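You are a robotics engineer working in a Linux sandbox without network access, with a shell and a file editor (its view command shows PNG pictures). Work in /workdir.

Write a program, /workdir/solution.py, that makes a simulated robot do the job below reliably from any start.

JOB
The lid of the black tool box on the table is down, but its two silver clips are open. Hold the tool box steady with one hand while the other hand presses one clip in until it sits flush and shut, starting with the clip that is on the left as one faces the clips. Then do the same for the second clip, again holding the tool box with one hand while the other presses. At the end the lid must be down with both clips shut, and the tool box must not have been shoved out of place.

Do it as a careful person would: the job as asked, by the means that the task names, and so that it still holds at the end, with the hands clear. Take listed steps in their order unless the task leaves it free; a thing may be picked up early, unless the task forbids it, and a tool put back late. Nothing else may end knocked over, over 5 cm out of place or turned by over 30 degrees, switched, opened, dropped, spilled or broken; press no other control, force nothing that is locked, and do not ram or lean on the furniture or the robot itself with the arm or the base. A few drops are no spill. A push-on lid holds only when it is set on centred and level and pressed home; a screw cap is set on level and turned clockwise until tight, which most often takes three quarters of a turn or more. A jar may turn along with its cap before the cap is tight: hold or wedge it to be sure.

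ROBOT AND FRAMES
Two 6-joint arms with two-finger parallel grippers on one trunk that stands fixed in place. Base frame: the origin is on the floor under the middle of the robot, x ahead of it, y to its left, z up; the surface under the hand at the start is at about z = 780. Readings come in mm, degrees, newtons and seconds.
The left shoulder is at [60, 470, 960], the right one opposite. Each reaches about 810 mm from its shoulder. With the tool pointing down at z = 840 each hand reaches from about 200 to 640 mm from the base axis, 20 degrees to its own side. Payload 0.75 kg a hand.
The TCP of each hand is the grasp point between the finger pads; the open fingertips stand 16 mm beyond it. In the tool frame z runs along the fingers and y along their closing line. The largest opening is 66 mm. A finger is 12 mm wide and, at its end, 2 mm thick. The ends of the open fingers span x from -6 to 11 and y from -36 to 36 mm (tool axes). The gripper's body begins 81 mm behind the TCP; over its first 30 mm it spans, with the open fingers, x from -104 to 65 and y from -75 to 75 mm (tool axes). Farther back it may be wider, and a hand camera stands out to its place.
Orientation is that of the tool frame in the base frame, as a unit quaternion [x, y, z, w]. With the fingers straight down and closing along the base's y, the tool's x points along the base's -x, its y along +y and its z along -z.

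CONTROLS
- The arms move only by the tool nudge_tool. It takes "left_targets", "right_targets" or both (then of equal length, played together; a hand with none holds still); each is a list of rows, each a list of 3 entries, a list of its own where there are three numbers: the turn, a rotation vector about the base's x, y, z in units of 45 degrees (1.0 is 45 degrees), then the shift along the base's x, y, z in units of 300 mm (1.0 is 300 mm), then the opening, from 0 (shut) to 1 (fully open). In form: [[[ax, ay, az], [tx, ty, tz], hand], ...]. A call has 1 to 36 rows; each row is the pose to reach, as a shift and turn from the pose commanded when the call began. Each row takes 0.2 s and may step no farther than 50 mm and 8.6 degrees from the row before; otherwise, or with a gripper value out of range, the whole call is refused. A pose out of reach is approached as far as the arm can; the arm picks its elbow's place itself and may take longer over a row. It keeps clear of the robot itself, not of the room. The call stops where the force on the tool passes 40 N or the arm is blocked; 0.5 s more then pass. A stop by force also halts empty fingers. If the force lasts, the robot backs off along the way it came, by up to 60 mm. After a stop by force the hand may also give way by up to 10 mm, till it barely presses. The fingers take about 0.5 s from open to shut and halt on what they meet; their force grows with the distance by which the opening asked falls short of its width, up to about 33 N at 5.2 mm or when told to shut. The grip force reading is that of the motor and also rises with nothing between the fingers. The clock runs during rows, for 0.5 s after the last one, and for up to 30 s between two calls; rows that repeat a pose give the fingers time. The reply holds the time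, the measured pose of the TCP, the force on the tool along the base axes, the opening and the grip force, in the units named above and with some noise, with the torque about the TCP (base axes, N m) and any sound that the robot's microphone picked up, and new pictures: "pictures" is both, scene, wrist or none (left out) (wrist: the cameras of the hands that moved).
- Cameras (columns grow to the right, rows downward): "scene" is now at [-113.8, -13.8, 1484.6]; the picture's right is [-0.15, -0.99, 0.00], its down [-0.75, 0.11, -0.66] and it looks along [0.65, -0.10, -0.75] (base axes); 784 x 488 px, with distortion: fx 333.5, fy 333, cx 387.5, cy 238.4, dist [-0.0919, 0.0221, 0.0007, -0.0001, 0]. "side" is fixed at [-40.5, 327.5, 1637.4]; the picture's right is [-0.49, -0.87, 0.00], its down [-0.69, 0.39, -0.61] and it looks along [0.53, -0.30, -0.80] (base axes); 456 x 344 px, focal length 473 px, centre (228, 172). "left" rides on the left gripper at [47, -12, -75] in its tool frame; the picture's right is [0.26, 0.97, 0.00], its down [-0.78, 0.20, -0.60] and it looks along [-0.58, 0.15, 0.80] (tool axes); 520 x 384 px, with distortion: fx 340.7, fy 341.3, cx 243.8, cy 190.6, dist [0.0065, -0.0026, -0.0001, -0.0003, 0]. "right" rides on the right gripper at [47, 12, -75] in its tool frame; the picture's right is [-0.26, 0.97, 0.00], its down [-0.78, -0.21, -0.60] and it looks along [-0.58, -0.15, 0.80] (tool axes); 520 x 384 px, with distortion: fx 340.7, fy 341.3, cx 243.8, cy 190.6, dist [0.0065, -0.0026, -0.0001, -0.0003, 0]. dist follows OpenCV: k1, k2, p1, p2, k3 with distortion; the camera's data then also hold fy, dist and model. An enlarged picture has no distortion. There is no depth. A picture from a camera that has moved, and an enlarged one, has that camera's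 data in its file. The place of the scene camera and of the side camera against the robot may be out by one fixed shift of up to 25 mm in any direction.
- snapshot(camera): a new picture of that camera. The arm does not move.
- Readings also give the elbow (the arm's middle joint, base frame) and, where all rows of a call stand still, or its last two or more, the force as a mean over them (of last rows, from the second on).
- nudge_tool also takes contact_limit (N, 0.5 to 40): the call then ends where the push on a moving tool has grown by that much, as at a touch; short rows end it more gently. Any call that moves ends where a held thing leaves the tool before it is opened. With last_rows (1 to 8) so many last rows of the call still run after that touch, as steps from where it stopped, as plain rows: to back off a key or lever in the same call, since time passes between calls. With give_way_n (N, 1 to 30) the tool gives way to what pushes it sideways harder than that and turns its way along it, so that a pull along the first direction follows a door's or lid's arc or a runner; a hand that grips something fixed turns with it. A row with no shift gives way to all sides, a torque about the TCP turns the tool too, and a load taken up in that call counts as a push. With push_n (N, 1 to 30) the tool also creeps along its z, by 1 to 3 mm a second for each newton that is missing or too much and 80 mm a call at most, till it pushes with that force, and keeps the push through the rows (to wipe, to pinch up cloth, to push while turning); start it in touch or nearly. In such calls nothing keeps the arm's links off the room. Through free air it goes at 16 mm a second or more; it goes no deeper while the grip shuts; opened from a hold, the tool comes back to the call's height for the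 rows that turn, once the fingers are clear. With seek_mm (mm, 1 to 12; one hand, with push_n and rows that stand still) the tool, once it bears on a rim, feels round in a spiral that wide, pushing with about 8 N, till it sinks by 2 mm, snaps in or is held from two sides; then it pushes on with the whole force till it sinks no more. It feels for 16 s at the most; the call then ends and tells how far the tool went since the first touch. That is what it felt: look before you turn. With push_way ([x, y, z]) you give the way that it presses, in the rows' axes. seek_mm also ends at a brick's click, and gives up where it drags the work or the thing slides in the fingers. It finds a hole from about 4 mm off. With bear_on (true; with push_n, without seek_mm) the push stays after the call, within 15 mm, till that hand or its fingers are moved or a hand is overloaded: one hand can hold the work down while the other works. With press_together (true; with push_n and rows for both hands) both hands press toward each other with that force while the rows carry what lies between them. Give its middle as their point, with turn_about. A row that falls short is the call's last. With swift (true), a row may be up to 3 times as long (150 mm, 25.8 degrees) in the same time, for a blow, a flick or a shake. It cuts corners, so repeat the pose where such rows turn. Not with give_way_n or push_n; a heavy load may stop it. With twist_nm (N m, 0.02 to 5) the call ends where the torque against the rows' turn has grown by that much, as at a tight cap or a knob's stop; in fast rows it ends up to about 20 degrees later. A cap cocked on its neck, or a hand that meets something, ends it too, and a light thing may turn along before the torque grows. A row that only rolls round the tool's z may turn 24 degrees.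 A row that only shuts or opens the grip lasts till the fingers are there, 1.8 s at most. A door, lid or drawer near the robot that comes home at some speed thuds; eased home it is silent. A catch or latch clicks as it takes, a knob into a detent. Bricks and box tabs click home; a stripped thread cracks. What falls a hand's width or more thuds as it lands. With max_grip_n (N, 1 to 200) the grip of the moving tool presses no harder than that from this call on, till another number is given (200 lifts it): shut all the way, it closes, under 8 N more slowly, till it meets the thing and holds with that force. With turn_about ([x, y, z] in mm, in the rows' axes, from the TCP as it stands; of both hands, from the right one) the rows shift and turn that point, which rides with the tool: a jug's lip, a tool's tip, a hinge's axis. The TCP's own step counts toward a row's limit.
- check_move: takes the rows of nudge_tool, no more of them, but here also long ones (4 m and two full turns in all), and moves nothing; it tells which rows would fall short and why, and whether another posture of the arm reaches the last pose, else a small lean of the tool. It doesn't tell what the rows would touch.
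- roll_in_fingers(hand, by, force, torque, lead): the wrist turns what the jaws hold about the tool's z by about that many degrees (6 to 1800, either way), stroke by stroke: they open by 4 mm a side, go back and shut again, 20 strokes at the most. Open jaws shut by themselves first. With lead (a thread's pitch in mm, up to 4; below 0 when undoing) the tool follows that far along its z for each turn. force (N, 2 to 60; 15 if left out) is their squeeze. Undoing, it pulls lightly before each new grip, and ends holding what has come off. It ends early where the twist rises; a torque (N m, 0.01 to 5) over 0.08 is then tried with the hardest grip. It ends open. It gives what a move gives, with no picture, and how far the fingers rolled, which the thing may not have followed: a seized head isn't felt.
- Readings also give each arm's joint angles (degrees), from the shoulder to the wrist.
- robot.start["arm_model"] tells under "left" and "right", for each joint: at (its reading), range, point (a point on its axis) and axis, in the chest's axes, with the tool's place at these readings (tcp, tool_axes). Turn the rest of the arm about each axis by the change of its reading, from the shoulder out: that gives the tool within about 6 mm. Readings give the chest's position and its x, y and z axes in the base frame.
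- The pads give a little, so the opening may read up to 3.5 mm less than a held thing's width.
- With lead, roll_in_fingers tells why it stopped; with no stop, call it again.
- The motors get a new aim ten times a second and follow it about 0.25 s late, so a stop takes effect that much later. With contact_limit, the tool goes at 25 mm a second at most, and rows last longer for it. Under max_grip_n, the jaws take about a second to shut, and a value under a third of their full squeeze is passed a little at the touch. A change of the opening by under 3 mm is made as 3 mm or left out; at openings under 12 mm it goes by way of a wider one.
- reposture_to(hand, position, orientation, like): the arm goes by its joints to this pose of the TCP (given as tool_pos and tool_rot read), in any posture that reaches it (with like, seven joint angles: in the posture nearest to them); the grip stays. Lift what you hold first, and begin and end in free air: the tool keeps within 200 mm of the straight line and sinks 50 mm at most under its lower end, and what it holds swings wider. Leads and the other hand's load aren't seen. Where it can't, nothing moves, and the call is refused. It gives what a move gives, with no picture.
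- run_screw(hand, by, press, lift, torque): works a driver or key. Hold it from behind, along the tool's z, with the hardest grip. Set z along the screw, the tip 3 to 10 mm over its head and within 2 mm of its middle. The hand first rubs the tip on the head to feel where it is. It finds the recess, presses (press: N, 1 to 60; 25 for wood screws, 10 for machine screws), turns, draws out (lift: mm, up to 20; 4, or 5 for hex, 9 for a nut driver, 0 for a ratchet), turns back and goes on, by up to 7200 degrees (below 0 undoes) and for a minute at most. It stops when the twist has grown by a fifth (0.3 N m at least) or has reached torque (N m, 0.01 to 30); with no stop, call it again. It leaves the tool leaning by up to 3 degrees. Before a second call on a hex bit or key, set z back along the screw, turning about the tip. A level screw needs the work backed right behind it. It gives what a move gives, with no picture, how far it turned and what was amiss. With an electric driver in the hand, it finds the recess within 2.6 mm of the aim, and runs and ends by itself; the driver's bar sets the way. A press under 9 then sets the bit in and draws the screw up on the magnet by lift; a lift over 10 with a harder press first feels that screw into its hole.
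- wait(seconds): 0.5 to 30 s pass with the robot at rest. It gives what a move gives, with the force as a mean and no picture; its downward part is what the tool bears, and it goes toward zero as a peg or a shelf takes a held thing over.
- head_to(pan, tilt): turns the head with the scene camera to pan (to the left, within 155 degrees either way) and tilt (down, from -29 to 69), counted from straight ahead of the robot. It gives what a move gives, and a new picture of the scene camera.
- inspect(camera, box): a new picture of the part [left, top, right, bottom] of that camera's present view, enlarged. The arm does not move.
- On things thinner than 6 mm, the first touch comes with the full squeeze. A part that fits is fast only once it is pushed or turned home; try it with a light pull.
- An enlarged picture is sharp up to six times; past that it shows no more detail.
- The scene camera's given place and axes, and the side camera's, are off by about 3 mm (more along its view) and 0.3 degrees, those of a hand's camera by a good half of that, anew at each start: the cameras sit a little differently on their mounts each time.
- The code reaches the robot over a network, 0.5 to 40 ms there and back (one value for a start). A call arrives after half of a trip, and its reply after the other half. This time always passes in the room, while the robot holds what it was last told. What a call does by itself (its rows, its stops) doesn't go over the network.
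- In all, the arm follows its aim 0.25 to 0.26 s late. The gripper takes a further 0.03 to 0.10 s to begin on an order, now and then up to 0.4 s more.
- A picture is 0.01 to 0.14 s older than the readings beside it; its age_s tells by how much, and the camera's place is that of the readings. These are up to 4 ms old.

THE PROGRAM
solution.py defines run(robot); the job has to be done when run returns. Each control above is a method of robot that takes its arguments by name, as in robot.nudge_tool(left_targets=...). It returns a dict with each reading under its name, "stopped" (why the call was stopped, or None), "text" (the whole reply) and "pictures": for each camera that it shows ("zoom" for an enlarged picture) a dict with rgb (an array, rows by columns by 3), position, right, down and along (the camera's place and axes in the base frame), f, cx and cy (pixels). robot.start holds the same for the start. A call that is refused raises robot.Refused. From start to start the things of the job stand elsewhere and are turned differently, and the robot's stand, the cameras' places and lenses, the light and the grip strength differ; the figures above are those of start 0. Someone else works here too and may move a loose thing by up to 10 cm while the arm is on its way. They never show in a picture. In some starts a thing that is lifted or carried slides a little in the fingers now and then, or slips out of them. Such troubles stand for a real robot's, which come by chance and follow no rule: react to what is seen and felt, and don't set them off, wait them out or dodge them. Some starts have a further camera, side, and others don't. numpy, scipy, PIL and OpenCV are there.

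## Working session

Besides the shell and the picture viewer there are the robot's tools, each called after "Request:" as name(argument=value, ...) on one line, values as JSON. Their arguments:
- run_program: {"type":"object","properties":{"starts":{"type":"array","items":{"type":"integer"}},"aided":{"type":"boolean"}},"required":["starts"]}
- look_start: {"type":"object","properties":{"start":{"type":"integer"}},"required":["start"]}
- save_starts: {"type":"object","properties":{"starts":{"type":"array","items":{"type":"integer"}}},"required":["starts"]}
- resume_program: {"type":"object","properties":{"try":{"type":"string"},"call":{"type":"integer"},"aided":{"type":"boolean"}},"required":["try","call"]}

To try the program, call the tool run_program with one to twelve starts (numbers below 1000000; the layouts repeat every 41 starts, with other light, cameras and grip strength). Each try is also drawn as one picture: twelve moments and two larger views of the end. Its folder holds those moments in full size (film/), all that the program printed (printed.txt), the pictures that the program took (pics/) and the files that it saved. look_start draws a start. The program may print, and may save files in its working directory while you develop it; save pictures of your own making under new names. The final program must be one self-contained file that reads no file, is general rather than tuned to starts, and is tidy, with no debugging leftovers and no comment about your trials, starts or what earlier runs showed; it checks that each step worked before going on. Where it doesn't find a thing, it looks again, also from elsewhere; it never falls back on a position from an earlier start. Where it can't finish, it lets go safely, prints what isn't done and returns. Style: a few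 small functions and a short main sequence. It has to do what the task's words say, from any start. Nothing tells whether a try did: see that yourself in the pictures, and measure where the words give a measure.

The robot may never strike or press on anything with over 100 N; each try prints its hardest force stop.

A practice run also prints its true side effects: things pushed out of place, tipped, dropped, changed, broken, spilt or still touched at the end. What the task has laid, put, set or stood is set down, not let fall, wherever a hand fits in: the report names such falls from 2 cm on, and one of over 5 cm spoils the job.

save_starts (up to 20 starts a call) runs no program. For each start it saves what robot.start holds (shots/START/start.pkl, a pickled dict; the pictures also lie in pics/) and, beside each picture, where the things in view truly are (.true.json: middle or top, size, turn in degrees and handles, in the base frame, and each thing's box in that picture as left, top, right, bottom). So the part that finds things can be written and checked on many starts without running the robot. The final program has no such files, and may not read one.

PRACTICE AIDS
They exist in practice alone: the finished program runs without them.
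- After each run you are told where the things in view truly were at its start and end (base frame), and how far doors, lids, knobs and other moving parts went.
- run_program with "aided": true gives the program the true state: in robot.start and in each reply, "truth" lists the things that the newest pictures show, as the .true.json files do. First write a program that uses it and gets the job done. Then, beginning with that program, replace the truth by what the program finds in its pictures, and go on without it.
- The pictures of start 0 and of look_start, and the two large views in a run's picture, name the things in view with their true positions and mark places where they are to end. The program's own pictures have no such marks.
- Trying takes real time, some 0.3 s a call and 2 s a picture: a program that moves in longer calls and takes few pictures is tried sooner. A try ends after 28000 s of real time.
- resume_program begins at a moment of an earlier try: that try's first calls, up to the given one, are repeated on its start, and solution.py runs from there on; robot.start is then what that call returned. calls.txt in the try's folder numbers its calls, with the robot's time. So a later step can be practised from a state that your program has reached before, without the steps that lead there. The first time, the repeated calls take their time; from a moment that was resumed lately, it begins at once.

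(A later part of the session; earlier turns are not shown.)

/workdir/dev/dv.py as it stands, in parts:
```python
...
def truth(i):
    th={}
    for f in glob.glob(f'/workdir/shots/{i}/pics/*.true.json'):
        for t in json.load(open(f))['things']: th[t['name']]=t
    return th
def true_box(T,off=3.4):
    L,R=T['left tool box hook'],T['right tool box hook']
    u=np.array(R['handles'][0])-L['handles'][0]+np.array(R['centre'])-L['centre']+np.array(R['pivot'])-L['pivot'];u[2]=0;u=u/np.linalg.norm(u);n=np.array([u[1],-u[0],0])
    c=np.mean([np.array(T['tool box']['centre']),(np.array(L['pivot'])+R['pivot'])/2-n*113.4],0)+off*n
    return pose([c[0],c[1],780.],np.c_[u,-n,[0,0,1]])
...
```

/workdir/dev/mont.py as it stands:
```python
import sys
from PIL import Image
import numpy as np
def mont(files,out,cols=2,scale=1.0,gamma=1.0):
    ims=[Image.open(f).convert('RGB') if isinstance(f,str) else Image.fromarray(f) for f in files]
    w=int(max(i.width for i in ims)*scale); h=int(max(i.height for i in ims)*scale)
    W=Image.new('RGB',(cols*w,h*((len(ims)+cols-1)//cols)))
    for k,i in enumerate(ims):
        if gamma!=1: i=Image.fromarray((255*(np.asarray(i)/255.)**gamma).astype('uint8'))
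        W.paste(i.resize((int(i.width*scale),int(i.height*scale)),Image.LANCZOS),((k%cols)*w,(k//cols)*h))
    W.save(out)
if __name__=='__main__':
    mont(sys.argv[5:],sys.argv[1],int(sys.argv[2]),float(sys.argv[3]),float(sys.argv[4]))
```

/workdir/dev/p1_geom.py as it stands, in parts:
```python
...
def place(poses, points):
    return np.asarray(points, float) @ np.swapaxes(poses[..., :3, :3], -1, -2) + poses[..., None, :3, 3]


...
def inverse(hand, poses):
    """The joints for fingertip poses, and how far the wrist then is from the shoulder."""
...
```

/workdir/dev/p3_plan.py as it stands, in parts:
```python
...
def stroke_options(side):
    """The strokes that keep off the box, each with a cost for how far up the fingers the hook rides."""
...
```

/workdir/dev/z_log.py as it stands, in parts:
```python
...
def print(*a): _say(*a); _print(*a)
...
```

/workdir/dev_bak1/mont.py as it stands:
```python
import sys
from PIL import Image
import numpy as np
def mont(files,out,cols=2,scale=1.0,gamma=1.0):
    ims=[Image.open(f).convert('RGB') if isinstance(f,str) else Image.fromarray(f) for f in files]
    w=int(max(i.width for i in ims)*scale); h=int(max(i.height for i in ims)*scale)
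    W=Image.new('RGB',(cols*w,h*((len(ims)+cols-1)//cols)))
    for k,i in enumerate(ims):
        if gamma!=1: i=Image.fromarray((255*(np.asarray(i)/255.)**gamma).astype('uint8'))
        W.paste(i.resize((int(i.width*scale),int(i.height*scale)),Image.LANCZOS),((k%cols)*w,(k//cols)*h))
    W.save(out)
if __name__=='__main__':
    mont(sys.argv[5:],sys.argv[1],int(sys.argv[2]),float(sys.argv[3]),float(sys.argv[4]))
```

```bash
cd /workdir/dev; cat p3_plan.py p4_robot.py
```

```text
# ---------------------------------------------------------------- planning

@lru_cache
def attitudes(most_lean, step):
    """Ways to hold a hand with its fingers at most so far from straight down."""
    angles = [(heading, 180 - lean, spin) for lean in range(0, most_lean + 1, step) for spin in range(0, 360, 20)
              for heading in np.linspace(0, 360, 1 + int(360 / step * np.sin(np.radians(lean))), endpoint=False)]
    return Rotation.from_euler("ZYZ", angles, degrees=True).as_matrix()


def strain(hand, tips, reach_limit=REACH):
    """How awkward poses are for an arm; infinite where it can't take them."""
    joints, reach = inverse(hand, tips)
    spare = np.minimum(joints - JOINT_RANGE[0], JOINT_RANGE[1] - joints).min(-1)
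    cost = 0.4 * np.maximum(reach - 520, 0) + np.maximum(15 - spare, 0) + 0.03 * np.abs(joints[..., [3, 5]]).sum(-1)
    return np.where((spare > 0) & (reach < reach_limit), cost, np.inf)


def room(hand, tips, opening, box):
    """The gap that an arm keeps from the box, table and platform, even if the hand leans a little off its reading."""
    points = arm_points(hand, tips, opening)
    gap = np.minimum(box_gap(place(inv(box), points)), block_gap(points, PLATFORM))
    return (gap - 0.08 * np.minimum(norm(points - tips[..., None, :3, 3], axis=-1), 200)).min(-1)


def shortfall(value, least, wanted):
    """A cost: nothing from `wanted` up, infinite under `least`."""
    return np.where(value < least, np.inf, np.maximum(wanted - value, 0))


def cheapest(costs, count):
    order = np.argsort(costs)[:count]
    return order[np.isfinite(costs[order])]


def finger_points(axes):
    """Points, from the fingertips, on that part of the shut fingers which is near enough the box to meet a tab."""
    rim = polyline(np.array([(1, 1, 0), (1, 0, 0), (0, 0, 0), (0, 1, 0), (1, 1, 0)]), (4, 4, 4, 4))[1:]
    ends, grain = [(low + rim * (high - low)) @ np.swapaxes(axes, -1, -2) for low, high in (FINGERS_END, FINGERS_TAPER)]
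    within = ends[..., 1:2] - ends[..., 1:2].max(-2, keepdims=True) + TAB_DEPTH
    lengths = np.clip(within / np.maximum(-grain[..., 1:2], 0.01), 0, 60)
    return np.concatenate([ends + part * lengths * grain for part in np.linspace(0, 1, 12)], -2)


def stroke(axes, side, swings):
    """Fingertip poses in the box frame that come in under a hook's tab and carry it through these swings.

    The part of the fingers that leads the way is kept a little inside the tab's middle, as it tends to slip outward.
    """
    points, places = finger_points(axes), []
    for swing, margin in [(swings[0], 9)] + [(swing, 0) for swing in swings]:
        frame = hook_frame(side, swing)
        along, inward, ahead = np.moveaxis(points @ frame[:3, :3], -1, 0)
        middle = np.average(along, -1, np.exp(ahead / 10))[..., None] + 4.5
        lead = (ahead - 3 * np.maximum(np.abs(along - middle) - TAB_WIDTH / 2 - margin, 0)).max(-1)
        touch = np.stack([middle[..., 0], inward.max(-1), lead + margin], -1)
        places.append(place(frame, TAB_UNDERSIDE - touch[..., None, :])[..., 0, :])
    return pose(np.stack([places[0] - 25 * Y] + places, -2), axes[..., None, :, :])


@lru_cache
def stroke_options(side):
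    """The strokes that keep off the box, each with a cost for how far up the fingers the hook rides."""
    axes, swings = attitudes(84, 6), (OPEN, 45, SHUT)
    strokes = stroke(axes[axes[:, 1, 2] > 0], side, swings)
    strokes = strokes[strokes[:, 1, 2, 3] > 18]
    strokes = strokes[box_gap(place(strokes[:, 1], np.concatenate(hand_parts(0)))).min(-1) > 4]
    tabs = [place(hook_frame(side, swing), [TAB_UNDERSIDE])[0] for swing in swings]
    return strokes, 0.8 * norm(strokes[:, 2:, :3, 3] - tabs, axis=-1).mean(-1)


def plan_view(hand, box, spot, facing, work, reach_limit=REACH, nearest=150):
    """A pose much like `work` that has a spot on the box in sight between the open fingers, and its cost."""
    count = 600
    turns = RANDOM.normal(size=(count, 3)) * RANDOM.uniform(0, 14, (count, 1))
    distance = RANDOM.uniform(nearest, nearest + 70, count)
    axes = turn(turns) @ work[:3, :3]
    sight = about(-Y, RANDOM.uniform(24, 46, count))[..., 2]
    tips = pose(place(box, [spot])[0] - (axes @ (CAMERA + distance[:, None] * sight)[..., None])[..., 0], axes)
    squarely = np.degrees(np.arcsin((axes @ sight[..., None])[..., 0] @ box[:3, :3] @ -facing))
    twist = np.abs(inverse(hand, tips)[0] - inverse(hand, work)[0]).max(-1)
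    cost = (strain(hand, tips, reach_limit) + 0.4 * norm(turns, axis=1) + 0.04 * distance + shortfall(-twist, -50, -25)
            + 0.7 * shortfall(squarely, 18, 45) + 1.5 * shortfall(room(hand, tips, JAW, box), 20, 35))
    return tips[cost.argmin()], cost.min()


def plan_holds(hand, box):
    """Poses with the fingertips on the lid, the best first, and their costs."""
    spots = np.array([(x, y, HEIGHT) for x, y in product(range(-150, 151, 50), (-52, 0, 52)) if y or abs(x) > 100])
    axes = attitudes(45, 15)[::2]
    tips = pose(place(box, spots)[:, None], axes).reshape(-1, 4, 4)
    cost = np.add.outer(0.03 * np.abs(spots[:, 0]), 0.5 * np.degrees(np.arccos(-axes[:, 2, 2]))).ravel()
    cost += np.maximum(strain(hand, tips), strain(hand, moved(tips, HOVER * Z)))
    order = cheapest(cost, 1500)[::3]
    order = order[room(hand, moved(tips[order], 15 * Z), 0, box) > 12]
    return tips[order], cost[order]


def plan_survey(box):
    """A hand, and its pose well off the box, whose camera takes in most of the box."""
    options = []
    for hand, shoulder in SHOULDER.items():
        x, y, _ = box[:3, 3] - shoulder
        facing_it = forward(hand, np.array([np.degrees(np.arctan2(y, x)), 10, 65, 0, 85, 0]))[0]
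        options.append((hand, *plan_view(hand, box, HANDLE_Z * Z, Z, facing_it, nearest=320)))
    hand, lookout, cost = min(options, key=lambda option: option[2])
    if not np.isfinite(cost):
        raise Trouble("the box is out of reach")
    return hand, lookout


def plan_clip(box, side, reach_limit=REACH):
    """Which hand presses that clip, how, from where it looks, and where the other one holds; None if out of reach."""
    strokes, ride = stroke_options(side)
    plans = []
    for hand in SHOULDER:
        cost = ride + strain(hand, box @ strokes, reach_limit).max(-1) + RANDOM.uniform(0, 3, len(ride))
        order = cheapest(cost, 900)
        cost = cost[order] + 3 * shortfall(room(hand, box @ strokes[order], 0, box)[:, 1:].min(-1), 0, 4)
        best = cheapest(cost, 60)[::6]
        holds, hold_cost = plan_holds(OTHER[hand], box) if len(best) else ([], [])
        for tips, stroke_cost in zip(box @ strokes[order[best]], cost[best]) if len(holds) else ():
            view, view_cost = plan_view(hand, box, CLIP_MIDDLE * (side, 1, 1), -Y, tips[0], reach_limit)
            taken = cKDTree(np.concatenate([*arm_points(hand, tips, 0), arm_points(hand, view, JAW)]))
            apart = taken.query(arm_points(OTHER[hand], holds, 0), distance_upper_bound=110)[0].min(-1)
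            total = stroke_cost + 0.5 * view_cost + hold_cost + 0.5 * shortfall(apart, 55, 110)
            plans.append(Plan(total.min(), hand, *(inv(box) @ [tips[0], view, holds[total.argmin()]])))
    return min((plan for plan in plans if np.isfinite(plan.cost)), key=lambda plan: plan.cost, default=None)


def off_platform(boxes):
    """How far the box's nearest corner is from the robot's platform."""
    corners = list(product((-HALF_LENGTH, HALF_LENGTH), (-HALF_DEPTH - 10, HALF_DEPTH), (0,)))
    return place(boxes, corners)[..., 0].min(-1) - PLATFORM[1][0]


def plan_grip(box, goal):
    """The hand, and its pose in the box frame, to take the box to a goal by its handle; None if there is none.

    The fingers lean along the handle, which gives them the purchase to turn it.
    """
    leans = np.array(list(product((-16, -8, 0, 8, 16), (-50, -43, -36, 36, 43, 50), (0, 180))))
    axes = about(X, leans[:, 0]) @ about(Y, 180 + leans[:, 1]) @ about(Z, leans[:, 2])
    grips = pose(HANDLE_Z * Z + axes[..., 2] * (HEIGHT + 4 - HANDLE_Z) / axes[:, 2:, 2], axes)
    ahead = moved(goal, degrees=TWIST * np.sign(change(box, goal)[1][2]) * Z)
    options = []
    for hand in SHOULDER:
        cost = strain(hand, line(box, ahead, 30)[:, None] @ grips, REACH + 12).max(0)
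        cost = np.maximum(cost, strain(hand, box @ grips @ pose(-30 * Z), REACH + 12))
        cost += 0.6 * np.abs(leans[:, 0]) + np.abs(np.abs(leans[:, 1]) - 45) + RANDOM.uniform(0, 3, len(cost))
        cost += shortfall(room(hand, box @ grips @ pose(-35 * Z), GRIP_OPENING, box), 0, 5)
        options += [(cost[i], hand, grips[i]) for i in cheapest(cost, 1)]
    return min(options, key=lambda option: option[0])[1:] if options else None


def plan_swivel(box, home, side):
    """The place nearest to its home where the box has that clip within reach, even if it is set a little short."""
    shifts = [0 * X] + [mm * about(Z, way)[:, 0] for mm in (20, 40, 60, 80) for way in range(90, 271, 30)]
    options = [(max(abs(degrees) / 30, norm(shift) / 50) + abs(degrees) / 200 + norm(shift) / 200,
                moved(home, shift, degrees * Z), moved(home, shift + 3 * X, (degrees - 2 * np.sign(degrees)) * Z))
               for degrees in range(-54, 55, 3) for shift in shifts]
    for _, goal, short in sorted(options, key=lambda option: option[0]):
        if not near(box, goal, 12, 4) and off_platform(line(box, goal, 20)).min() > min(off_platform(box) - 8, 15):
            if all(plan_clip(at, side, REACH - 8) for at in (short, goal)) and plan_grip(box, goal) and plan_grip(goal, home):
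                return goal
    raise Trouble("the clip is out of both hands' reach")


def plan_route(hand, start, goal, opening, box, other_arm):
    """Poses along which an arm gets from start to goal by its joints, well clear of the box and the other arm."""
    ends = inverse(hand, np.array([start, goal]))[0]
    vias = ends + RANDOM.normal((0, -14, 0, 0, 0, 0), (7, 12, 14, 10, 12, 8), (150, 2, 6)) * RANDOM.uniform(0, 1.6, (150, 2, 1))
    vias = np.clip(vias, JOINT_RANGE[0] + 30 * np.eye(6)[2], JOINT_RANGE[1])
    corners = np.concatenate([np.tile(ends[0], (150, 1, 1)), vias, np.tile(ends[1], (150, 1, 1))], 1)
    tips, _, wrists = forward(hand, polyline(corners, (6, 14, 8))[:, 1:-1])
    cost = 0.03 * np.abs(np.diff(corners, axis=1)).sum((1, 2))
    cost += 0.1 * shortfall(norm((wrists - SHOULDER[hand])[..., :2], axis=-1).min(1), 70, 150)
    gaps = np.array([room(hand, route, opening, box) for route in tips])
    least = min(room(hand, np.array([start, goal]), opening, box).min() - 3, 25)
    cost += (0.1 * shortfall(gaps, least, 70)).sum(1)
    order = cheapest(cost, 40)
    apart = cKDTree(other_arm).query(arm_points(hand, tips[order], opening), distance_upper_bound=100)[0].min(-1)
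    cost = cost[order] + (0.1 * shortfall(apart, 30, 100)).sum(1)
    if not np.isfinite(cost).any():
        raise Trouble(f"the {hand} arm has no free way")
    route = forward(hand, polyline(corners[order[cost.argmin()]], (100, 300, 100)))[0]
    shifts, turns = change(route[:-1], route[1:])
    rows = np.cumsum(np.maximum(norm(shifts, axis=1) / 24, norm(turns, axis=1) / 5))
    return route[np.r_[np.searchsorted(rows, np.arange(0, rows[-1])), -1]]

# ---------------------------------------------------------------- moving and looking

class Rig:
    """The robot, and what is known so far of the box."""

    def __init__(self, robot):
        self.robot, self.reading = robot, robot.start
        self.opening = {hand: JAW for hand in SHOULDER}
        self.lag = {hand: np.zeros(6) for hand in SHOULDER}
        self.swings = {side: OPEN for side in SIDES.values()}
        self.scene_shift = np.zeros(3)
        self.box = self.home = None
        self.front_seen = False

    def call(self, control, **arguments):
        try:
            reply = getattr(self.robot, control)(**arguments)
        except self.robot.Refused as refusal:
            raise Trouble(f"{control} was refused: {refusal}") from refusal
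        self.reading = reply if "left_tool_pos" in reply else self.reading
        return reply

    def tip(self, hand):
        axes = Rotation.from_quat(self.reading[f"{hand}_tool_rot"]).as_matrix()
        return pose(self.reading[f"{hand}_tool_pos"], axes) @ pose(TIP_BEYOND_TCP * Z)

    def joints(self, hand):
        return inverse(hand, self.tip(hand))[0]

    def command(self, hand, tips, **options):
        """Shifts and turns a hand's command as these poses do from the first one on."""
        tcps = tips @ pose(-TIP_BEYOND_TCP * Z)
        for first in range(0, len(tcps) - 1, 24):
            shifts, turns = change(tcps[first], tcps[first + 1:first + 25])
            rows = [[(degrees / 45).tolist(), (shift / 300).tolist(), self.opening[hand] / JAW]
                    for shift, degrees in zip(shifts, turns)]
            stopped = self.call("nudge_tool", **{f"{hand}_targets": rows}, **options)["stopped"]
            if stopped or norm(change(self.tip(hand), tips[first + len(rows)])[0]) > 70:
                raise Trouble(f"the {hand} hand was held up ({stopped})")

    def follow(self, hand, tips):
        """Takes a hand along poses, the first of which is where it is. A joint that turns back first takes up its lag."""
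        joints = inverse(hand, tips)[0]
        lag, commands = self.lag[hand], [joints[0]]
        for before, after in zip(joints, joints[1:]):
            needed = np.where(np.abs(after - before) > 0.06, np.sign(after - before) * JOINT_LAG, lag)
            if np.abs(needed - lag).max() > 0.5:
                commands.append(before + needed - self.lag[hand])
            lag = needed
            commands.append(after + lag - self.lag[hand])
        self.command(hand, forward(hand, np.array(commands))[0])
        stuck = np.abs(self.joints(hand) - joints[0]) < 0.15
        self.lag[hand] = np.clip(lag + stuck * (joints[-1] - joints[0]), -JOINT_LAG, JOINT_LAG)

    def push(self, hand, tips, force, way, **options):
        """Takes a hand along poses while it creeps on the given way till it pushes with that force."""
        before = self.joints(hand)
        self.command(hand, tips, push_n=force, push_way=list(map(float, way)), **options)
        went = self.joints(hand) - before
        self.lag[hand] = np.where(np.abs(went) > 0.3, np.sign(went) * JOINT_LAG, self.lag[hand])

    def still(self, hand, rows):
        return np.tile(self.tip(hand), (rows + 1, 1, 1))

    def set_opening(self, hand, opening):
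        if opening != self.opening[hand]:
            self.opening[hand] = opening
            self.command(hand, self.still(hand, 3))

    def settle(self, hand, goal, within, step=12, tries=5):
        """Goes straight to a pose, making up for what the soft joints leave over."""
        for _ in range(tries):
            shift, degrees = change(self.tip(hand), goal)
            if norm(shift) < within and norm(degrees) < 2:
                return
            self.follow(hand, line(self.tip(hand), goal, step))
        if norm(change(self.tip(hand), goal)[0]) > within + 8:
            raise Trouble(f"the {hand} hand does not get to its place")

    def travel(self, hand, goal, opening):
        self.set_opening(hand, opening)
        if norm(change(self.tip(hand), goal)[0]) > 25:
            other = arm_points(OTHER[hand], self.tip(OTHER[hand]), self.opening[OTHER[hand]])
            self.follow(hand, plan_route(hand, self.tip(hand), goal, opening, self.box, other))
        self.settle(hand, goal, 8)

    def park(self, hand):
        if self.box is not None:
            return self.travel(hand, PARK[hand], self.opening[hand])
        shift = change(self.tip(hand), PARK[hand])[0]
        self.settle(hand, moved(self.tip(hand), shift * (0.2, 0.2, 0.45)), 10, 24)
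        self.settle(hand, PARK[hand], 10, 24)

    def view(self, camera, window=None):
        """A new picture, or an enlarged part of one, with the arms masked out."""
        if window:
            picture = self.call("inspect", camera=camera, box=window)["pictures"]["zoom"]
        else:
            picture = self.call("snapshot", camera=camera)["pictures"][camera]
        arms = {hand: arm_parts(hand, self.tip(hand), self.opening[hand]) for hand in SHOULDER}
        if camera == "scene":
            return View({**picture, "position": picture["position"] + self.scene_shift}, arms["left"] + arms["right"])
        return View(picture, arms[camera][:2] + arms[OTHER[camera]])

    def locate(self):
        """Looks where the box is now."""
        view = self.view("scene")
        box, _, share = view.fit(self.box, upright_spread(45, 9, 1), whole_box(8), 5000)
        if share < GOOD_FIT:
            box, _, share = search_table(view)
            box = box if box[:3, 0] @ self.box[:3, 0] > 0 else moved(box, degrees=180 * Z)
        if share < GOOD_FIT:
            raise Trouble("the box is not in sight")
        self.box = level(box)

    def disturbed(self):
        """Whether someone else has moved the box since the last look; if so, it now belongs where they put it."""
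        before = self.box
        self.locate()
        if near(before, self.box, 12, 4):
            return False
        self.home = self.box @ inv(before) @ self.home
        return True

    def expect_unmoved(self):
        if self.disturbed():
            raise Trouble("the box has been moved")

    def fit_by_hand(self, hand, view, outline, doubt=12):
        """The box as a hand's camera finds it, in that hand's readings, which lean by some degrees about its tip."""
        spread = np.diag([doubt, doubt, 10, 3.5, 3.5, 3.5])
        spread[:3, 3:] = np.radians(3.5) * np.cross(np.eye(3), self.box[:3, 3] - self.tip(hand)[:3, 3]).T
        seen, _, share = view.fit(self.box, spread, outline, 15000)
        return seen, share

    def see_lid(self, hand):
        seen, share = self.fit_by_hand(hand, self.view(hand), lid_alone, 20)
        if share < GOOD_FIT:
            raise Trouble(f"the {hand} camera does not find the box")
        return seen

    def aim(self, hand, seen, tips):
        """What a hand that has just seen the box must read to have these poses in the box frame."""
        tip = self.tip(hand)
        true = self.box @ inv(seen) @ tip
        return moved(self.box, tip[:3, 3] - true[:3, 3]) @ tips @ pose(axes=true[:3, :3].T @ tip[:3, :3])
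```

```bash
cd /workdir/dev; cat p5_job.py z_log.py mk.sh sm.py
```

```text
# ---------------------------------------------------------------- the job

def find_box(rig):
    """Finds the box and its front with the scene camera, turning the head if need be."""
    for pan, tilt in ((0, 48), (20, 45), (-20, 45), (0, 58)):
        rig.call("head_to", pan=pan, tilt=tilt)
        view = rig.view("scene")
        box, _, share = search_table(view)
        if share > GOOD_FIT:
            rig.scene_shift[2] += TABLE_Z - box[2, 3]
            rig.box = rig.home = level(face_the_right_way(rig.view("scene", view.window(box)), level(box), rig.swings))
            return rig.locate()
    raise Trouble("the box is not in sight")


def align_scene_camera(rig):
    """Has a hand look down on the box to learn how far off the scene camera's stated place is."""
    hand, lookout = plan_survey(rig.box)
    rig.travel(hand, lookout, JAW)
    rig.expect_unmoved()
    for _ in range(2):
        error = (rig.aim(hand, rig.see_lid(hand), np.eye(4)) - rig.box)[:3, 3] * (1, 1, 0)
        rig.scene_shift += error
        rig.box, rig.home = moved(rig.box, error), moved(rig.home, error)
    rig.park(hand)


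def take_handle(rig, hand, grip):
    view, cost = plan_view(hand, rig.box, HANDLE_Z * Z, Z, rig.box @ grip)
    if not np.isfinite(cost):
        raise Trouble("the handle can't be seen from close by")
    rig.travel(hand, view, JAW)
    rig.expect_unmoved()
    goal = rig.aim(hand, rig.see_lid(hand), grip)
    rig.set_opening(hand, GRIP_OPENING)
    rig.settle(hand, goal @ pose(-35 * Z), 3)
    rig.settle(hand, moved(goal, 5 * Z), 3)
    rig.push(hand, rig.still(hand, 6), 3, -Z)
    rig.set_opening(hand, 0)
    if not 6 < rig.reading[f"{hand}_grip_width"] < 20:
        raise Trouble("the fingers missed the handle")


def drag(rig, hand, held, shift, twist):
    """Moves the hand that has the handle across, twisted ahead of the box, bearing down so that the lid stays shut.

    Gives how much farther the command has gone than the hand.
    """
    slip = change(rig.box @ held, rig.tip(hand))[1][2]
    goal = moved(rig.box, shift, (twist - slip) * Z) @ inv(rig.box) @ rig.tip(hand)
    goal[:3, :3] = about(Z, twist) @ (rig.box @ held)[:3, :3]
    lead = np.zeros(3)
    for _ in range(4):
        goal[2, 3] = rig.tip(hand)[2, 3]
        if near(rig.tip(hand), goal, 3, 2.5):
            break
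        rig.push(hand, line(rig.tip(hand), goal, 7), 3, -Z)
        lead += change(rig.tip(hand), goal)[0] * (1, 1, 0)
    return lead


def next_shift(rig, hand, held, goal):
    """Toward the goal; or, since the box turns only while it slides, to one side of it while some turn is missing."""
    shift, degrees = change(rig.box, goal)
    if norm(shift) < 10 and abs(degrees[2]) > 2:
        swing = np.clip(abs(degrees[2]) / TURN_PER_MM / 2, 8, 25)
        asides = moved(goal, np.outer((-swing - 8, -swing, swing, swing + 8), rig.box[:3, 1]))
        cost = (norm(change(asides, rig.home)[0], axis=1) + 5 * np.maximum(15 - off_platform(asides), 0)
                + 3 * np.maximum(inverse(hand, asides @ held)[1] - REACH, 0)
                + 2 * norm(change(asides, goal)[0], axis=1) + shortfall(norm(change(asides, rig.box)[0], axis=1), 8, 8))
        shift = change(rig.box, asides[cost.argmin()])[0]
    return shift * min(1, 45 / norm(shift))


def slide_box(rig, goal):
    """Slides and turns the box to a goal by its handle."""
    plan = plan_grip(rig.box, goal)
    if not plan:
        raise Trouble("the handle is out of reach")
    hand, grip = plan
    take_handle(rig, hand, grip)
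    rig.locate()
    held, lead = inv(rig.box) @ rig.tip(hand), np.zeros(3)
    for _ in range(16):
        if near(rig.box, goal, 5, 2):
            break
        shift, missing = next_shift(rig, hand, held, goal), change(rig.box, goal)[1][2]
        twist = missing + np.clip(2 * missing, -SLACK, SLACK)
        lead += drag(rig, hand, held, 0 * X, np.clip(twist, -TWIST, TWIST))
        most = TWIST + 0.6 * TURN_PER_MM * norm(shift)
        lead += drag(rig, hand, held, shift, np.clip(twist, -most, most))
        rig.locate()
    rig.push(hand, line(rig.tip(hand), moved(rig.tip(hand), -lead), 7), 3, -Z)
    drag(rig, hand, held, 0 * X, 0)
    withdraw(rig)
    rig.locate()


def hold_box(rig, hand, hold):
    """Bears down on the lid with the shut fingers and stays there."""
    rig.settle(hand, moved(rig.box @ hold, 18 * Z), 4)
    rig.push(hand, rig.still(hand, 12), HOLD_FORCE, -Z, bear_on=True)
    if not rig.reading.get(f"{hand}_still pressing with") or not near(rig.tip(hand), rig.box @ hold, 25, 10):
        raise Trouble("the holding hand is not on the lid")


def check_clip(rig, hand, side):
    """Reads a hook's swing with a hand's camera; gives the box as that hand sees it."""
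    view = rig.view(hand)
    for _ in range(2):
        seen, _ = rig.fit_by_hand(hand, view, whole_box(4, rig.swings))
        rig.swings[side], share = read_swing(view, seen, side)
    if share < CLIP_FIT:
        rig.swings[side] = OPEN
        if not rig.front_seen:
            rig.box, rig.home = moved(rig.box, degrees=180 * Z), moved(rig.home, degrees=180 * Z)
        raise Trouble("the clip is not in sight")
    rig.front_seen = True
    return seen


def press(rig, plan, side, seen, force, deeper):
    """Comes in under the hook's tab, carries the hook up and over, presses it home and goes back to look."""
    hand, front = plan.presser, -rig.box[:3, 1]
    swings = np.linspace(min(rig.swings[side], SHUT - 15), SHUT - 6, 9)
    outside, *path = rig.aim(hand, seen, moved(stroke(plan.entry[:3, :3], side, swings), deeper * Y))
    lookout = rig.tip(hand)
    rig.set_opening(hand, 0)
    rig.settle(hand, moved(outside, 8 * Z + 8 * front), 5)
    for tip in (outside, moved(outside, -12 * front), *path):
        rig.settle(hand, tip, 2.8, tries=3)
    rig.push(hand, rig.still(hand, 10), force, -side * rig.box[:3, 0])
    rig.swings[side] = SHUT
    rig.settle(hand, moved(rig.tip(hand), 8 * side * rig.box[:3, 0] + 8 * front), 4)
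    rig.settle(hand, moved(rig.tip(hand), 20 * front), 5)
    rig.settle(hand, lookout, 6)
    rig.set_opening(hand, JAW)


def shut_clip(rig, side):
    rig.disturbed()
    plan = plan_clip(rig.box, side) or plan_clip(rig.box, side)
    if not plan:
        slide_box(rig, plan_swivel(rig.box, rig.home, side))
        plan = plan_clip(rig.box, side) or plan_clip(rig.box, side)
    if not plan:
        raise Trouble("the clip is out of reach")
    holder = OTHER[plan.presser]
    rig.travel(holder, moved(rig.box @ plan.hold, HOVER * Z), 0)
    rig.expect_unmoved()
    hold_box(rig, holder, plan.hold)
    rig.expect_unmoved()
    rig.travel(plan.presser, rig.box @ plan.view, JAW)
    rig.expect_unmoved()
    seen = check_clip(rig, plan.presser, side)
    for force, deeper, doubt in PRESSES:
        if rig.swings[side] < SHUT - 1:
            press(rig, plan, side, seen, force, deeper)
            seen = check_clip(rig, plan.presser, side)
        if rig.swings[side] > SHUT - doubt:
            withdraw(rig)
            return rig.locate()
    raise Trouble("the clip does not go home")


def put_box_back(rig):
    if rig.home is not None:
        rig.disturbed()
        if not near(rig.box, rig.home, 10, 3.5):
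            slide_box(rig, rig.home)
        if not near(rig.box, rig.home, 10, 3.5):
            raise Trouble("the box is not back in its place")


def withdraw(rig):
    """Lets go, takes each hand off the box, up from the lid or else back along its fingers, and parks both."""
    for hand in sorted(SHOULDER, key=lambda hand: rig.tip(hand)[2, 3]):
        if rig.opening[hand] == 0 and rig.reading[f"{hand}_grip_width"] > 5:
            rig.set_opening(hand, GRIP_OPENING + 8)
        tip = rig.tip(hand)
        if rig.box is not None and room(hand, tip, rig.opening[hand], rig.box) < 15:
            away = Z if tip[2, 3] > TABLE_Z + HEIGHT - 15 else -tip[:3, 2]
            with suppress(Trouble):
                rig.settle(hand, moved(tip, 45 * away), 10, tries=2)
        rig.park(hand)


def persist(rig, what, step, *arguments):
    """Tries a step till it has worked, with the hands clear between tries."""
    for _ in range(5):
        try:
            step(rig, *arguments)
            return True
        except Trouble as trouble:
            print(f"{what}: {trouble}")
        with suppress(Trouble):
            withdraw(rig)
    return False


def run(robot):
    rig = Rig(robot)
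    steps = [("parking the arms", withdraw), ("finding the box", find_box), ("looking at the box", align_scene_camera)]
    steps += [(f"shutting the {name} clip", shut_clip, side) for name, side in SIDES.items()]
    left_over = [step[0] for step in dropwhile(lambda step: persist(rig, *step), steps)]
    if not persist(rig, "putting the box back", put_box_back):
        left_over.append("putting the box back")
    print("Not done: " + ", ".join(left_over) if left_over else "Both clips are shut and the box is in its place.")


# ---- dev logging (not part of the final program)
import pickle, time, sys
np.set_printoptions(precision=1,suppress=True,linewidth=170)
_LOG=[]; _T={}; _TXT=[]; _print=print
def _say(*a): _TXT.append(' '.join(map(str,a)))
def print(*a): _say(*a); _print(*a)
def _tell(r):
    for t in r.get('truth',[]):
        if 'tool box' in t['name']: _T[t['name'][:1]+t['name'][-1:]]=t.get('now') if 'now' in t else (*t['centre'][:2],t['yaw'])
    return list(_T.values())
def _b(b): return None if b is None else np.r_[b[:2,3],np.degrees(np.arctan2(b[1,0],b[0,0]))]
_call=Rig.call
def _c(self,c,**a):
    r=_call(self,c,**a); _tell(r)
    if c in('snapshot','inspect') or c=='nudge_tool': _LOG.append((c,a,dict(r,text=r['text'] if r.get('stopped') else ''),dict(self.opening),dict(self.swings),self.box,self.scene_shift.copy(),dict(self.reading,pictures=None)))
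    self.n=getattr(self,'n',0)+1
    if r.get('stopped'): print('  STOP',self.n,r['stopped'][:120])
    return r
Rig.call=_c
_fit=View.fit; _S=[0]
def _f(self,*a,**k):
    r=_fit(self,*a,**k); _S[0]=r[2]; return r
View.fit=_f
def _wrap(owner,name,say):
    f=getattr(owner,name)
    def g(*a,**k):
        r=f(*a,**k); _say(name[:6],say(r,*a)); return r
    setattr(owner,name,g)
class _G:
    def __getattr__(s,k): return globals()[k]
    def __setattr__(s,k,v): globals()[k]=v
_wrap(Rig,'locate',lambda r,rig:f'#{rig.n} {_b(rig.box)} {_S[0]:.2f} {_tell({})}')
_wrap(Rig,'fit_by_hand',lambda r,rig,h,v,*a:f'#{rig.n} {h} {_S[0]:.2f} {change(rig.box,rig.aim(h,r[0],np.eye(4)))[0]} {change(rig.box,r[0])[1]}')
_wrap(_G(),'read_swing',lambda r,*a:f'{r[0]} {r[1]:.2f} {_tell({})}')
_wrap(_G(),'plan_swivel',lambda r,b,h,s:f'{_b(r)} {_b(r)-_b(h)}')
_wrap(_G(),'hold_box',lambda r,rig,h,p:f'{h} {p[:2,3]} {change(rig.box@p,rig.tip(h))[0]}')
_wrap(_G(),'take_handle',lambda r,rig,h,p:f'{h} {p[:3,2]*10} {change(rig.box@p,rig.tip(h))[0]} {rig.reading[h+"_grip_width"]}')
_wrap(_G(),'press',lambda r,rig,p,*a:f'{p.presser} c{p.cost:.0f} z{p.entry[:3,2]*10} x{p.entry[:3,0]*10} r{inverse(p.presser,rig.box@p.entry)[1]:.0f}')
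_run=run
def run(robot):
    try: _run(robot)
    finally:
        pickle.dump(_LOG,open('log.pkl','wb'))
        open('full.txt','w').write('\n'.join(_TXT)+'\n')
#!/bin/sh
cd /workdir/dev; cat p[0-9]*.py "$@" > ../solution.py
import sys,re,glob
for run in sys.argv[1:]:
    print('==',run); L=open(f'/workdir/runs/{run}/full.txt').read().split('\n'); out=[]; surveyed=0
    for i,l in enumerate(L):
        if l.startswith('fit_by'):
            if i+2<len(L) and L[i+1].startswith('read_s') and L[i+2].startswith('fit_by') and L[i+2].split()[1]==l.split()[1]: continue
            t=re.sub(r'\s+',' ',l[7:]); 
            if L[i+1].startswith('read_s'):
                w=L[i+1].split(); m=re.findall(r'-?[\d.]+',L[i+1]); t+=f' SW {w[1]} {w[2]} true {90-float(m[-3]):.0f},{90-float(m[-2]):.0f}' if len(m)>5 else f' SW {w[1]} {w[2]}'
            out.append(t); surveyed+=1
        elif l.startswith('locate'):
            m=[float(x) for x in re.findall(r'-?[\d.]+',l)]
            if surveyed==2 and len(m)>7: out[-1]+=f' resid {m[1]-m[5]:.0f} {m[2]-m[6]:.0f} {m[3]-m[7]:.1f} sh {m[4]}'; surveyed+=1
        elif l and not l.startswith(('read_s','hold_b','Both')): out.append(re.sub(r'\s+',' ',l))
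    print('\n'.join(out))
```

```bash
cd /workdir/dev; cat t28.py t29.py t14.py; ls ../runs | tail -30
```

```text
from dv import *
A=pickle.load(open('/tmp/A.pkl','rb'))
def section(p,axes,depth):
    a0,a1,b0,b1,c0,c1=p
    ac=polyline(np.array([(1, 1), (1, 0), (0, 0), (0, 1), (1, 1)],float), (1,1,1,1))[1:]
    lo,hi=-np.array([a0,c0]),np.array([b0,c0]); e=np.c_[lo+ac*(hi-lo),np.zeros(4)]@axes.T
    lo,hi=-np.array([a1,c1]),np.array([b1,c1]); g=np.c_[lo+ac*(hi-lo),-np.ones(4)]@axes.T
    P=np.concatenate([e+d*g for d in np.arange(0,60,.5)]); P=P[P[:,1]>-depth][:,[0,2]]
    return cv2.convexHull(P.astype('float32'))[:,0].astype(float) if len(P)>3 else None
SW=np.arange(-5,91.)
TABS={s:place(hook_frame(s,SW),[(136.5,-120,81),(153.5,-120,81),(153.5,-120,87),(136.5,-120,87)])[...,[0,2]] for s in(-1,1)}
def sim(poly,path,side):
    if poly is None: return 0
    T=TABS[side]; e=np.roll(poly,1,0)-poly; e=e[norm(e,axis=1)>.8]; N=np.c_[e[:,1],-e[:,0]]; N/=norm(N,axis=1)[:,None]; N=np.r_[N,-N]
    # gap along each axis that points from the finger to the tab
    G=(T@N.T).min(1)[None]-((poly@N.T).max(0)+path@N.T)[:,None]
    AX=[k*a/norm(a,axis=1)[:,None] for a in (T[:,1]-T[:,0],T[:,3]-T[:,0]) for k in(1,-1)]
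    G=np.concatenate([G]+[((T*ax[:,None]).sum(-1).min(1)-((poly@ax.T).max(0)+path@ax.T))[...,None] for ax in AX],-1)
    sep=G.max(-1)>0; s=5; bad=0
    if not sep[0,s]: return -1
    for i,row in enumerate(sep):
        if row[s]: continue
        up=np.flatnonzero(row[s:s+12]); 
        if len(up): s+=up[0]
        elif s+12>=len(row): return 90
        else: return -2
        k=G[i,s].argmax(); n=N[k] if k<len(N) else AX[k-len(N)][s]
        c=T[s][(T[s]@n).argmin()]-(side*110,98); t=side*np.array([-c[1],c[0]])/norm(c)
        if k!=len(N)+2 and n@t<.66:
            bad+=1
            if bad>1: return -2
    return SW[s]
FIT=[1.7,.38,8.1,.2,.1,.43]; SLIM=[2,.2,8,.15,.1,.25]
def evaluate(rule,name):
    rng=np.random.default_rng(0); E=rng.normal(size=(24,3))*(3,2,3); out=[]
    for side,axes in A:
        P=rule(axes,side,np.linspace(0,84,9))[1:,:3,3]; P=np.r_[P,P[-1:]-side*30*X]
        path=polyline(P,[5]*(len(P)-2)+[20]); r=[]
        for F in(FIT,SLIM):
            r.append([sim(section(F,axes,P[0,1]+e[1]+126.5),(path+e)[:,[0,2]],side) for e in E])
        out.append(r)
    out=np.array(out); ok=(out>=88).mean(-1)
    print(name,'ok',ok.mean(0).round(3).tolist(),'worst',np.sort(ok[:,0])[:5].round(2).tolist(),'blocked',(out==-1).mean((0,2)).round(3).tolist(),'jam',(out==-2).mean((0,2)).round(3).tolist(),flush=True)
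    return ok
LOW,HIGH=np.array([[-1.7,-.5,0],[-.38,-.42,-1]]),np.array([[8.1,.5,0],[.2,.42,-1]])
def fpoints(axes):
    across=polyline(np.array([(1,1,0),(1,0,0),(0,0,0),(0,1,0),(1,1,0)],float),(4,4,4,4))[1:]
    ends,grain=[(l+across*(h-l))@np.swapaxes(axes,-1,-2) for l,h in zip(LOW,HIGH)]
    within = ends[..., 1:2] - ends[..., 1:2].max(-2, keepdims=True) + TAB_DEPTH
    lengths = np.clip(within / np.maximum(-grain[..., 1:2], 0.01), 0, 60)
    return np.concatenate([ends + part * lengths * grain for part in np.linspace(0, 1, 12)], -2)
def make(temp,lat,inn,under=5):
  def rule(axes,side,swings):
    points, places = fpoints(axes), []
    for swing, margin in [(swings[0], under)] + [(swing, 0) for swing in swings]:
        frame = hook_frame(side, swing)
        along, inward, ahead = np.moveaxis(points @ frame[:3, :3], -1, 0)
        leading = np.exp((ahead - lat * np.abs(along)) / temp)
        middle = (along * leading).sum(-1, keepdims=True) / leading.sum(-1, keepdims=True)+inn
        lead = (ahead - 3*np.maximum(np.abs(along - middle) - TAB_WIDTH / 2 - margin, 0)).max(-1)
        touch = np.stack([middle[..., 0], inward.max(-1), lead + margin], -1)
        places.append(place(frame, TAB_UNDERSIDE - touch[..., None, :])[..., 0, :])
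    return pose(np.stack([places[0] - 25 * Y] + places, -2), axes[..., None, :, :])
  return rule
if __name__=='__main__':
    evaluate(stroke,'now')
    for a in((2.5,.8,0),(2.5,.8,2),(6,.8,0),(6,.8,2),(100,0,0),(100,0,2),(100,0,4),(10,0,2)): evaluate(make(*a),a)
from t28 import *
for a in((1.5,0,3,9),(2,0,3,9),(2.5,0,3,9),(3,0,3,9),(3,0,4.5,9),(2,0,1.5,9),(3,-.15,3,9)): ok=evaluate(make(*a),a)
ok=evaluate(make(2.5,0,3,9),'')
for i in np.argsort(ok.mean(1))[np.r_[:14,-8:0]]:
    s,ax=A[i]; m=np.diag([s,1,1]); print(ok[i].round(2).tolist(),'z',m@ax[:,2]*10,'x',m@ax[:,0]*10)
from dv import *
# trace of a hand in the box frame: run hand first last
run,h,a,b=sys.argv[1],sys.argv[2],int(sys.argv[3]),int(sys.argv[4])
LOG=pickle.load(open(f'/workdir/runs/{run}/log.pkl','rb'))
prev=None
for k,(c,ar,r,op,sw,box,shift,reading) in enumerate(LOG):
    n=k+2
    t=tip_of(reading,h)
    if a<=n<=b:
        if c!='nudge_tool': print(n,c,ar.get('camera'))
        else:
            hh='left' if 'left_targets' in ar else 'right'; rows=ar[hh+'_targets']; R=box[:3,:3]
            T={x['name'][:1]+x['name'][-1:]:x.get('now',x['centre'][:2]) for x in r.get('truth',[]) if 'tool box' in x['name']}
            print(n,hh[0],len(rows),'cmd',np.array(rows[-1][1])*300@R,np.array(rows[-1][0])*45@R,'got',change(prev,t)[0]@R,change(prev,t)[1]@R,'at',(inv(box)@t)[:3,3],'F',np.array(reading[h+'_wrist_force'])@R,'w',reading[h+'_grip_width'],'P%s'%ar['push_n'] if 'push_n' in ar else '',list(T.values())[1:3] or '')
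    prev=t
015_start12
015_start3
015_start5
015_start7
015_start8
015_start9
016_start11
016_start15
016_start18
016_start20
016_start22
016_start23
016_start27
016_start29
016_start6
016_start7
017_start1
017_start13
017_start14
017_start17
017_start19
017_start23
017_start24
017_start26
017_start28
017_start30
017_start4
017_start9
018_start24
019_start24
```

```bash
cd /workdir/dev; python sm.py 017_start26 017_start24; grep -n STOP ../runs/017_start26/full.txt ../runs/017_start24/full.txt; ls ../runs/018_start24 ../runs/019_start24
```

```text
== 017_start26
#12 left 0.61 [-20.6 6.5 -2.9] [-5.5 -0.5 -0.2]
#13 left 0.61 [-1.3 0.1 -2. ] [-5.4 -0.6 -0.3] resid -30 11 0.3 sh 0.59
#26 right 0.54 [ 24.3 -16. -2.5] [-1.6 1.2 3.3] SW 0.0 0.60 true 0,0
 STOP 48 stopped in row 9 (right hand): the force on the tool passed its limit at 40 N (the readings are from after the stop); th
shutting the left clip: the right hand was held up (stopped in row 9 (right hand): the force on the tool passed its limit at 40 N (the readings are from after the stop); the commanded pose is now the measured one)
#70 right 0.54 [ 24. -15.2 -0.1] [-0.9 1. 3.6] SW 90.0 0.63 true 90,0
plan_s [432.5 192.4 -6.7] [-30. -52. -33.]
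#83 left 0.73 [16.8 -8.4 -6.5] [-1.1 3.4 0.3]
take_h left [ 6.8 1. -7.2] [17.1 -9.6 -7. ] 10.5
#145 right 0.59 [26.2 -3.2 2.4] [ 0.5 -0.3 2.6] SW 0.0 0.64 true 90,0
press right c51 z[ 2.5 9.2 -3.1] x[-0.8 -3. -9.5] r524
#178 right 0.54 [25.8 -3.6 4.9] [-0. 0.9 2.4] SW 90.0 0.58 true 90,90
#193 left 0.75 [18. -2.6 -4.7] [-0.7 3.1 0.4]
take_h left [ 6.8 0. -7.3] [23. -2.4 -4.6] 9.9
== 017_start24
#13 right 0.57 [5. 4.7 1.3] [1.2 1. 0.5]
#14 right 0.54 [ 0.2 -0.3 1.3] [1.2 1. 0.6] resid -7 -5 0.1 sh 0.61
#31 right 0.54 [14.1 0.6 4.7] [ 2. -1.3 -2.1] SW 0.0 0.66 true 0,0
press right c37 z[ 1. 8.6 -5. ] x[-8.3 3.5 4.3] r300
#55 right 0.46 [18.6 -0.2 5.7] [ 2.5 -1.5 -2.6] SW 90.0 0.51 true 90,0
#79 right 0.50 [14. -3.6 5. ] [ 0.8 -1. -1.3] SW 0.0 0.58 true 90,0
 STOP 102 stopped in row 2 (right hand): the force on the tool passed its limit at 40 N (the readings are from after the stop); th
shutting the right clip: the right hand was held up (stopped in row 2 (right hand): the force on the tool passed its limit at 40 N (the readings are from after the stop); the commanded pose is now the measured one)
#127 right 0.48 [12.6 -6.8 6.1] [-0.1 -0. -0.2] SW 69.0 0.55 true 90,70
press right c56 z[ 4.7 7.8 -4.1] x[ 1. -5. -8.6] r511
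#149 right 0.48 [12.4 -6.1 5.9] [ 0.4 0.6 -0.9] SW 90.0 0.56 true 90,89
../runs/017_start26/full.txt:14:  STOP 48 stopped in row 9 (right hand): the force on the tool passed its limit at 40 N (the readings are from after the stop); th
../runs/017_start24/full.txt:29:  STOP 102 stopped in row 2 (right hand): the force on the tool passed its limit at 40 N (the readings are from after the stop); th
../runs/018_start24:
a.png
b.png
c.png
calls.txt
film
film.png
pics
printed.txt
solution.py

../runs/019_start24:
a.png
b.png
c.png
calls.txt
d.png
film
film.png
pics
printed.txt
solution.py
```

```bash
cd /workdir/dev; cat t3.py t9.py dv.py; ls ../shots | head -50
```

```text
from dv import *
print(len(stroke_options(1)[0]),len(np.concatenate(hand_parts(0))))
for i in range(31):
    B=true_box(truth(i)); s=f'{i:2d} '; t=time.time()
    for sg in(-1,1):
        p=plan_clip(B,sg)
        if p is None: s+=' | None'+' '*70; continue
        q,r=inverse(p.presser,B@p.entry)
        s+=f' | {p.presser[0]} c{p.cost:3.0f} z{np.round(p.entry[:3,2],2)} r{r:3.0f} z0{p.entry[2,3]:3.0f} v{norm(change(p.entry,p.view)[1]):3.0f} h{p.hold[:2,3].round()} {np.degrees(np.arccos(-p.hold[2,2])):2.0f}'
    print(s,round(time.time()-t,1))
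from dv import *
for i,sg in ((3,-1),(8,1),(9,-1),(10,1),(11,1),(14,1),(23,-1),(26,1),(27,1),(30,-1)):
    B=true_box(truth(i)); t=time.time()
    try:
        g=plan_swivel(B,B,sg); d,w=change(B,g); a=plan_grip(B,g); b=plan_grip(g,B)
        print(i,d,w[2].round(),off_platform(B).round(),off_platform(g).round(),a[0],a[1][:3,2]*10,b[0],b[1][:3,2]*10,plan_view(a[0],B,HANDLE_Z*Z,Z,B@a[1])[1].round(),plan_view(b[0],g,HANDLE_Z*Z,Z,g@b[1])[1].round(),'other clip',bool(plan_clip(g,-sg)),round(time.time()-t),flush=True)
    except Trouble as e: print(i,e)
import pickle,json,glob,time,sys
exec(''.join(open(f'/workdir/dev/{f}').read() for f in sorted(__import__('os').listdir('/workdir/dev')) if f[0]=='p' and f[1].isdigit() and f.endswith('.py')))
from mont import mont
np.set_printoptions(precision=1,suppress=True,linewidth=170)
def truth(i):
    th={}
    for f in glob.glob(f'/workdir/shots/{i}/pics/*.true.json'):
        for t in json.load(open(f))['things']: th[t['name']]=t
    return th
def true_box(T,off=3.4):
    L,R=T['left tool box hook'],T['right tool box hook']
    u=np.array(R['handles'][0])-L['handles'][0]+np.array(R['centre'])-L['centre']+np.array(R['pivot'])-L['pivot'];u[2]=0;u=u/np.linalg.norm(u);n=np.array([u[1],-u[0],0])
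    c=np.mean([np.array(T['tool box']['centre']),(np.array(L['pivot'])+R['pivot'])/2-n*113.4],0)+off*n
    return pose([c[0],c[1],780.],np.c_[u,-n,[0,0,1]])
def edges_of_box(eye,swings,step): return whole_box(step,swings)(eye)
def show(v,box=None,swings={-1:0,1:0},step=8,edges=True,extra=None):
    im=(255*(v.rgb/255.)**.6).astype('uint8'); im[~v.free]//=2
    if edges: im[v.edge]=(0,255,0)
    for b,col in((extra,(80,80,255)),(box,(255,0,0))):
        if b is None: continue
        P=place(inv(v.camera)@b,edges_of_box(v.eye(b),swings,step)[:,:3])
        for q in v.pixels(P[P[:,2]>30]): cv2.circle(im,tuple(np.round(q*16).astype(int)),18,col,-1,cv2.LINE_AA,4)
    return im
def tip_of(r,h):
    return pose(r[h+'_tool_pos'],Rotation.from_quat(r[h+'_tool_rot']).as_matrix())@pose(16*Z)
0
1
10
11
12
13
14
15
16
17
18
19
2
20
21
22
23
24
25
26
27
28
29
3
30
4
5
6
7
8
9
```

```bash
cd /workdir/dev; cat > t34.py <<'E'
from dv import *
for i in range(31):
    B=true_box(truth(i)); s=f'{i:2d} x{B[0,3]:4.0f} y{B[1,3]:5.0f} yaw{np.degrees(np.arctan2(B[1,0],B[0,0])):5.0f} '
    for sg in(-1,1):
        st,ride=stroke_options(sg); r=[]
        for h in SHOULDER:
            j,reach=inverse(h,B@st); spare=np.minimum(j-JOINT_RANGE[0],JOINT_RANGE[1]-j).min((-1,-2))
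            r.append(np.where(spare>0,reach.max(-1),999).min())
        s+=f' | clip {place(B,[CLIP_MIDDLE*(sg,1,1)])[0][:2].round()} minreach {min(r):.0f}'
    print(s)
E
python t34.py
```

```text
 0 x 453 y   37 yaw  170  | clip [602. 125.] minreach 504 | clip [341. 169.] minreach 226
 1 x 522 y   34 yaw  -55  | clip [355.  78.] minreach 379 | clip [ 506. -138.] minreach 358
 2 x 437 y  -28 yaw  177  | clip [574.  78.] minreach 488 | clip [310.  90.] minreach 263
 3 x 456 y  -43 yaw  106  | clip [ 600. -139.] minreach 999 | clip [527. 115.] minreach 999
 4 x 533 y   85 yaw -115  | clip [488. 252.] minreach 286 | clip [376.  13.] minreach 367
 5 x 461 y  -69 yaw -176  | clip [585.  51.] minreach 499 | clip [322.  34.] minreach 311
 6 x 441 y   -2 yaw   18  | clip [ 350. -150.] minreach 255 | clip [601. -68.] minreach 544
 7 x 489 y  -79 yaw  -14  | clip [ 334. -155.] minreach 222 | clip [ 590. -220.] minreach 418
 8 x 411 y  152 yaw   72  | clip [477.  -8.] minreach 999 | clip [558. 243.] minreach 999
 9 x 496 y -119 yaw  114  | clip [ 652. -195.] minreach 999 | clip [546.  46.] minreach 999
10 x 448 y  284 yaw   25  | clip [377. 126.] minreach 489 | clip [616. 240.] minreach 999
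11 x 392 y    9 yaw   69  | clip [ 451. -154.] minreach 504 | clip [543.  93.] minreach 999
12 x 461 y  -30 yaw -137  | clip [482. 142.] minreach 340 | clip [288. -38.] minreach 363
13 x 497 y  -86 yaw -158  | clip [578.  67.] minreach 468 | clip [333. -31.] minreach 376
14 x 464 y   30 yaw   71  | clip [ 527. -131.] minreach 999 | clip [613. 118.] minreach 999
15 x 637 y  -70 yaw  -90  | clip [525.  62.] minreach 423 | clip [ 525. -202.] minreach 342
16 x 444 y   34 yaw  -31  | clip [274.   5.] minreach 325 | clip [ 501. -130.] minreach 369
17 x 498 y  -91 yaw -130  | clip [496.  82.] minreach 386 | clip [ 328. -122.] minreach 350
18 x 609 y   30 yaw  -90  | clip [497. 162.] minreach 339 | clip [ 497. -102.] minreach 375
19 x 505 y  -82 yaw  -90  | clip [393.  50.] minreach 348 | clip [ 393. -214.] minreach 229
20 x 648 y   80 yaw  -90  | clip [536. 212.] minreach 344 | clip [536. -52.] minreach 437
21 x 434 y -102 yaw -160  | clip [520.  48.] minreach 438 | clip [272. -42.] minreach 357
22 x 452 y  -62 yaw -101  | clip [367.  89.] minreach 294 | clip [ 317. -171.] minreach 218
23 x 430 y  -51 yaw  144  | clip [603. -38.] minreach 999 | clip [389. 117.] minreach 344
24 x 484 y    1 yaw    1  | clip [ 354. -113.] minreach 268 | clip [ 618. -109.] minreach 512
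25 x 478 y  115 yaw  -13  | clip [324.  36.] minreach 372 | clip [581. -25.] minreach 506
26 x 493 y  230 yaw   26  | clip [424.  71.] minreach 470 | clip [661. 188.] minreach 999
27 x 417 y   -6 yaw   71  | clip [ 481. -167.] minreach 537 | clip [565.  83.] minreach 999
28 x 554 y    3 yaw -141  | clip [586. 173.] minreach 414 | clip [381.   6.] minreach 372
29 x 454 y   15 yaw  -76  | clip [313. 115.] minreach 272 | clip [ 378. -141.] minreach 266
30 x 457 y   53 yaw  144  | clip [630.  65.] minreach 999 | clip [417. 221.] minreach 343
```

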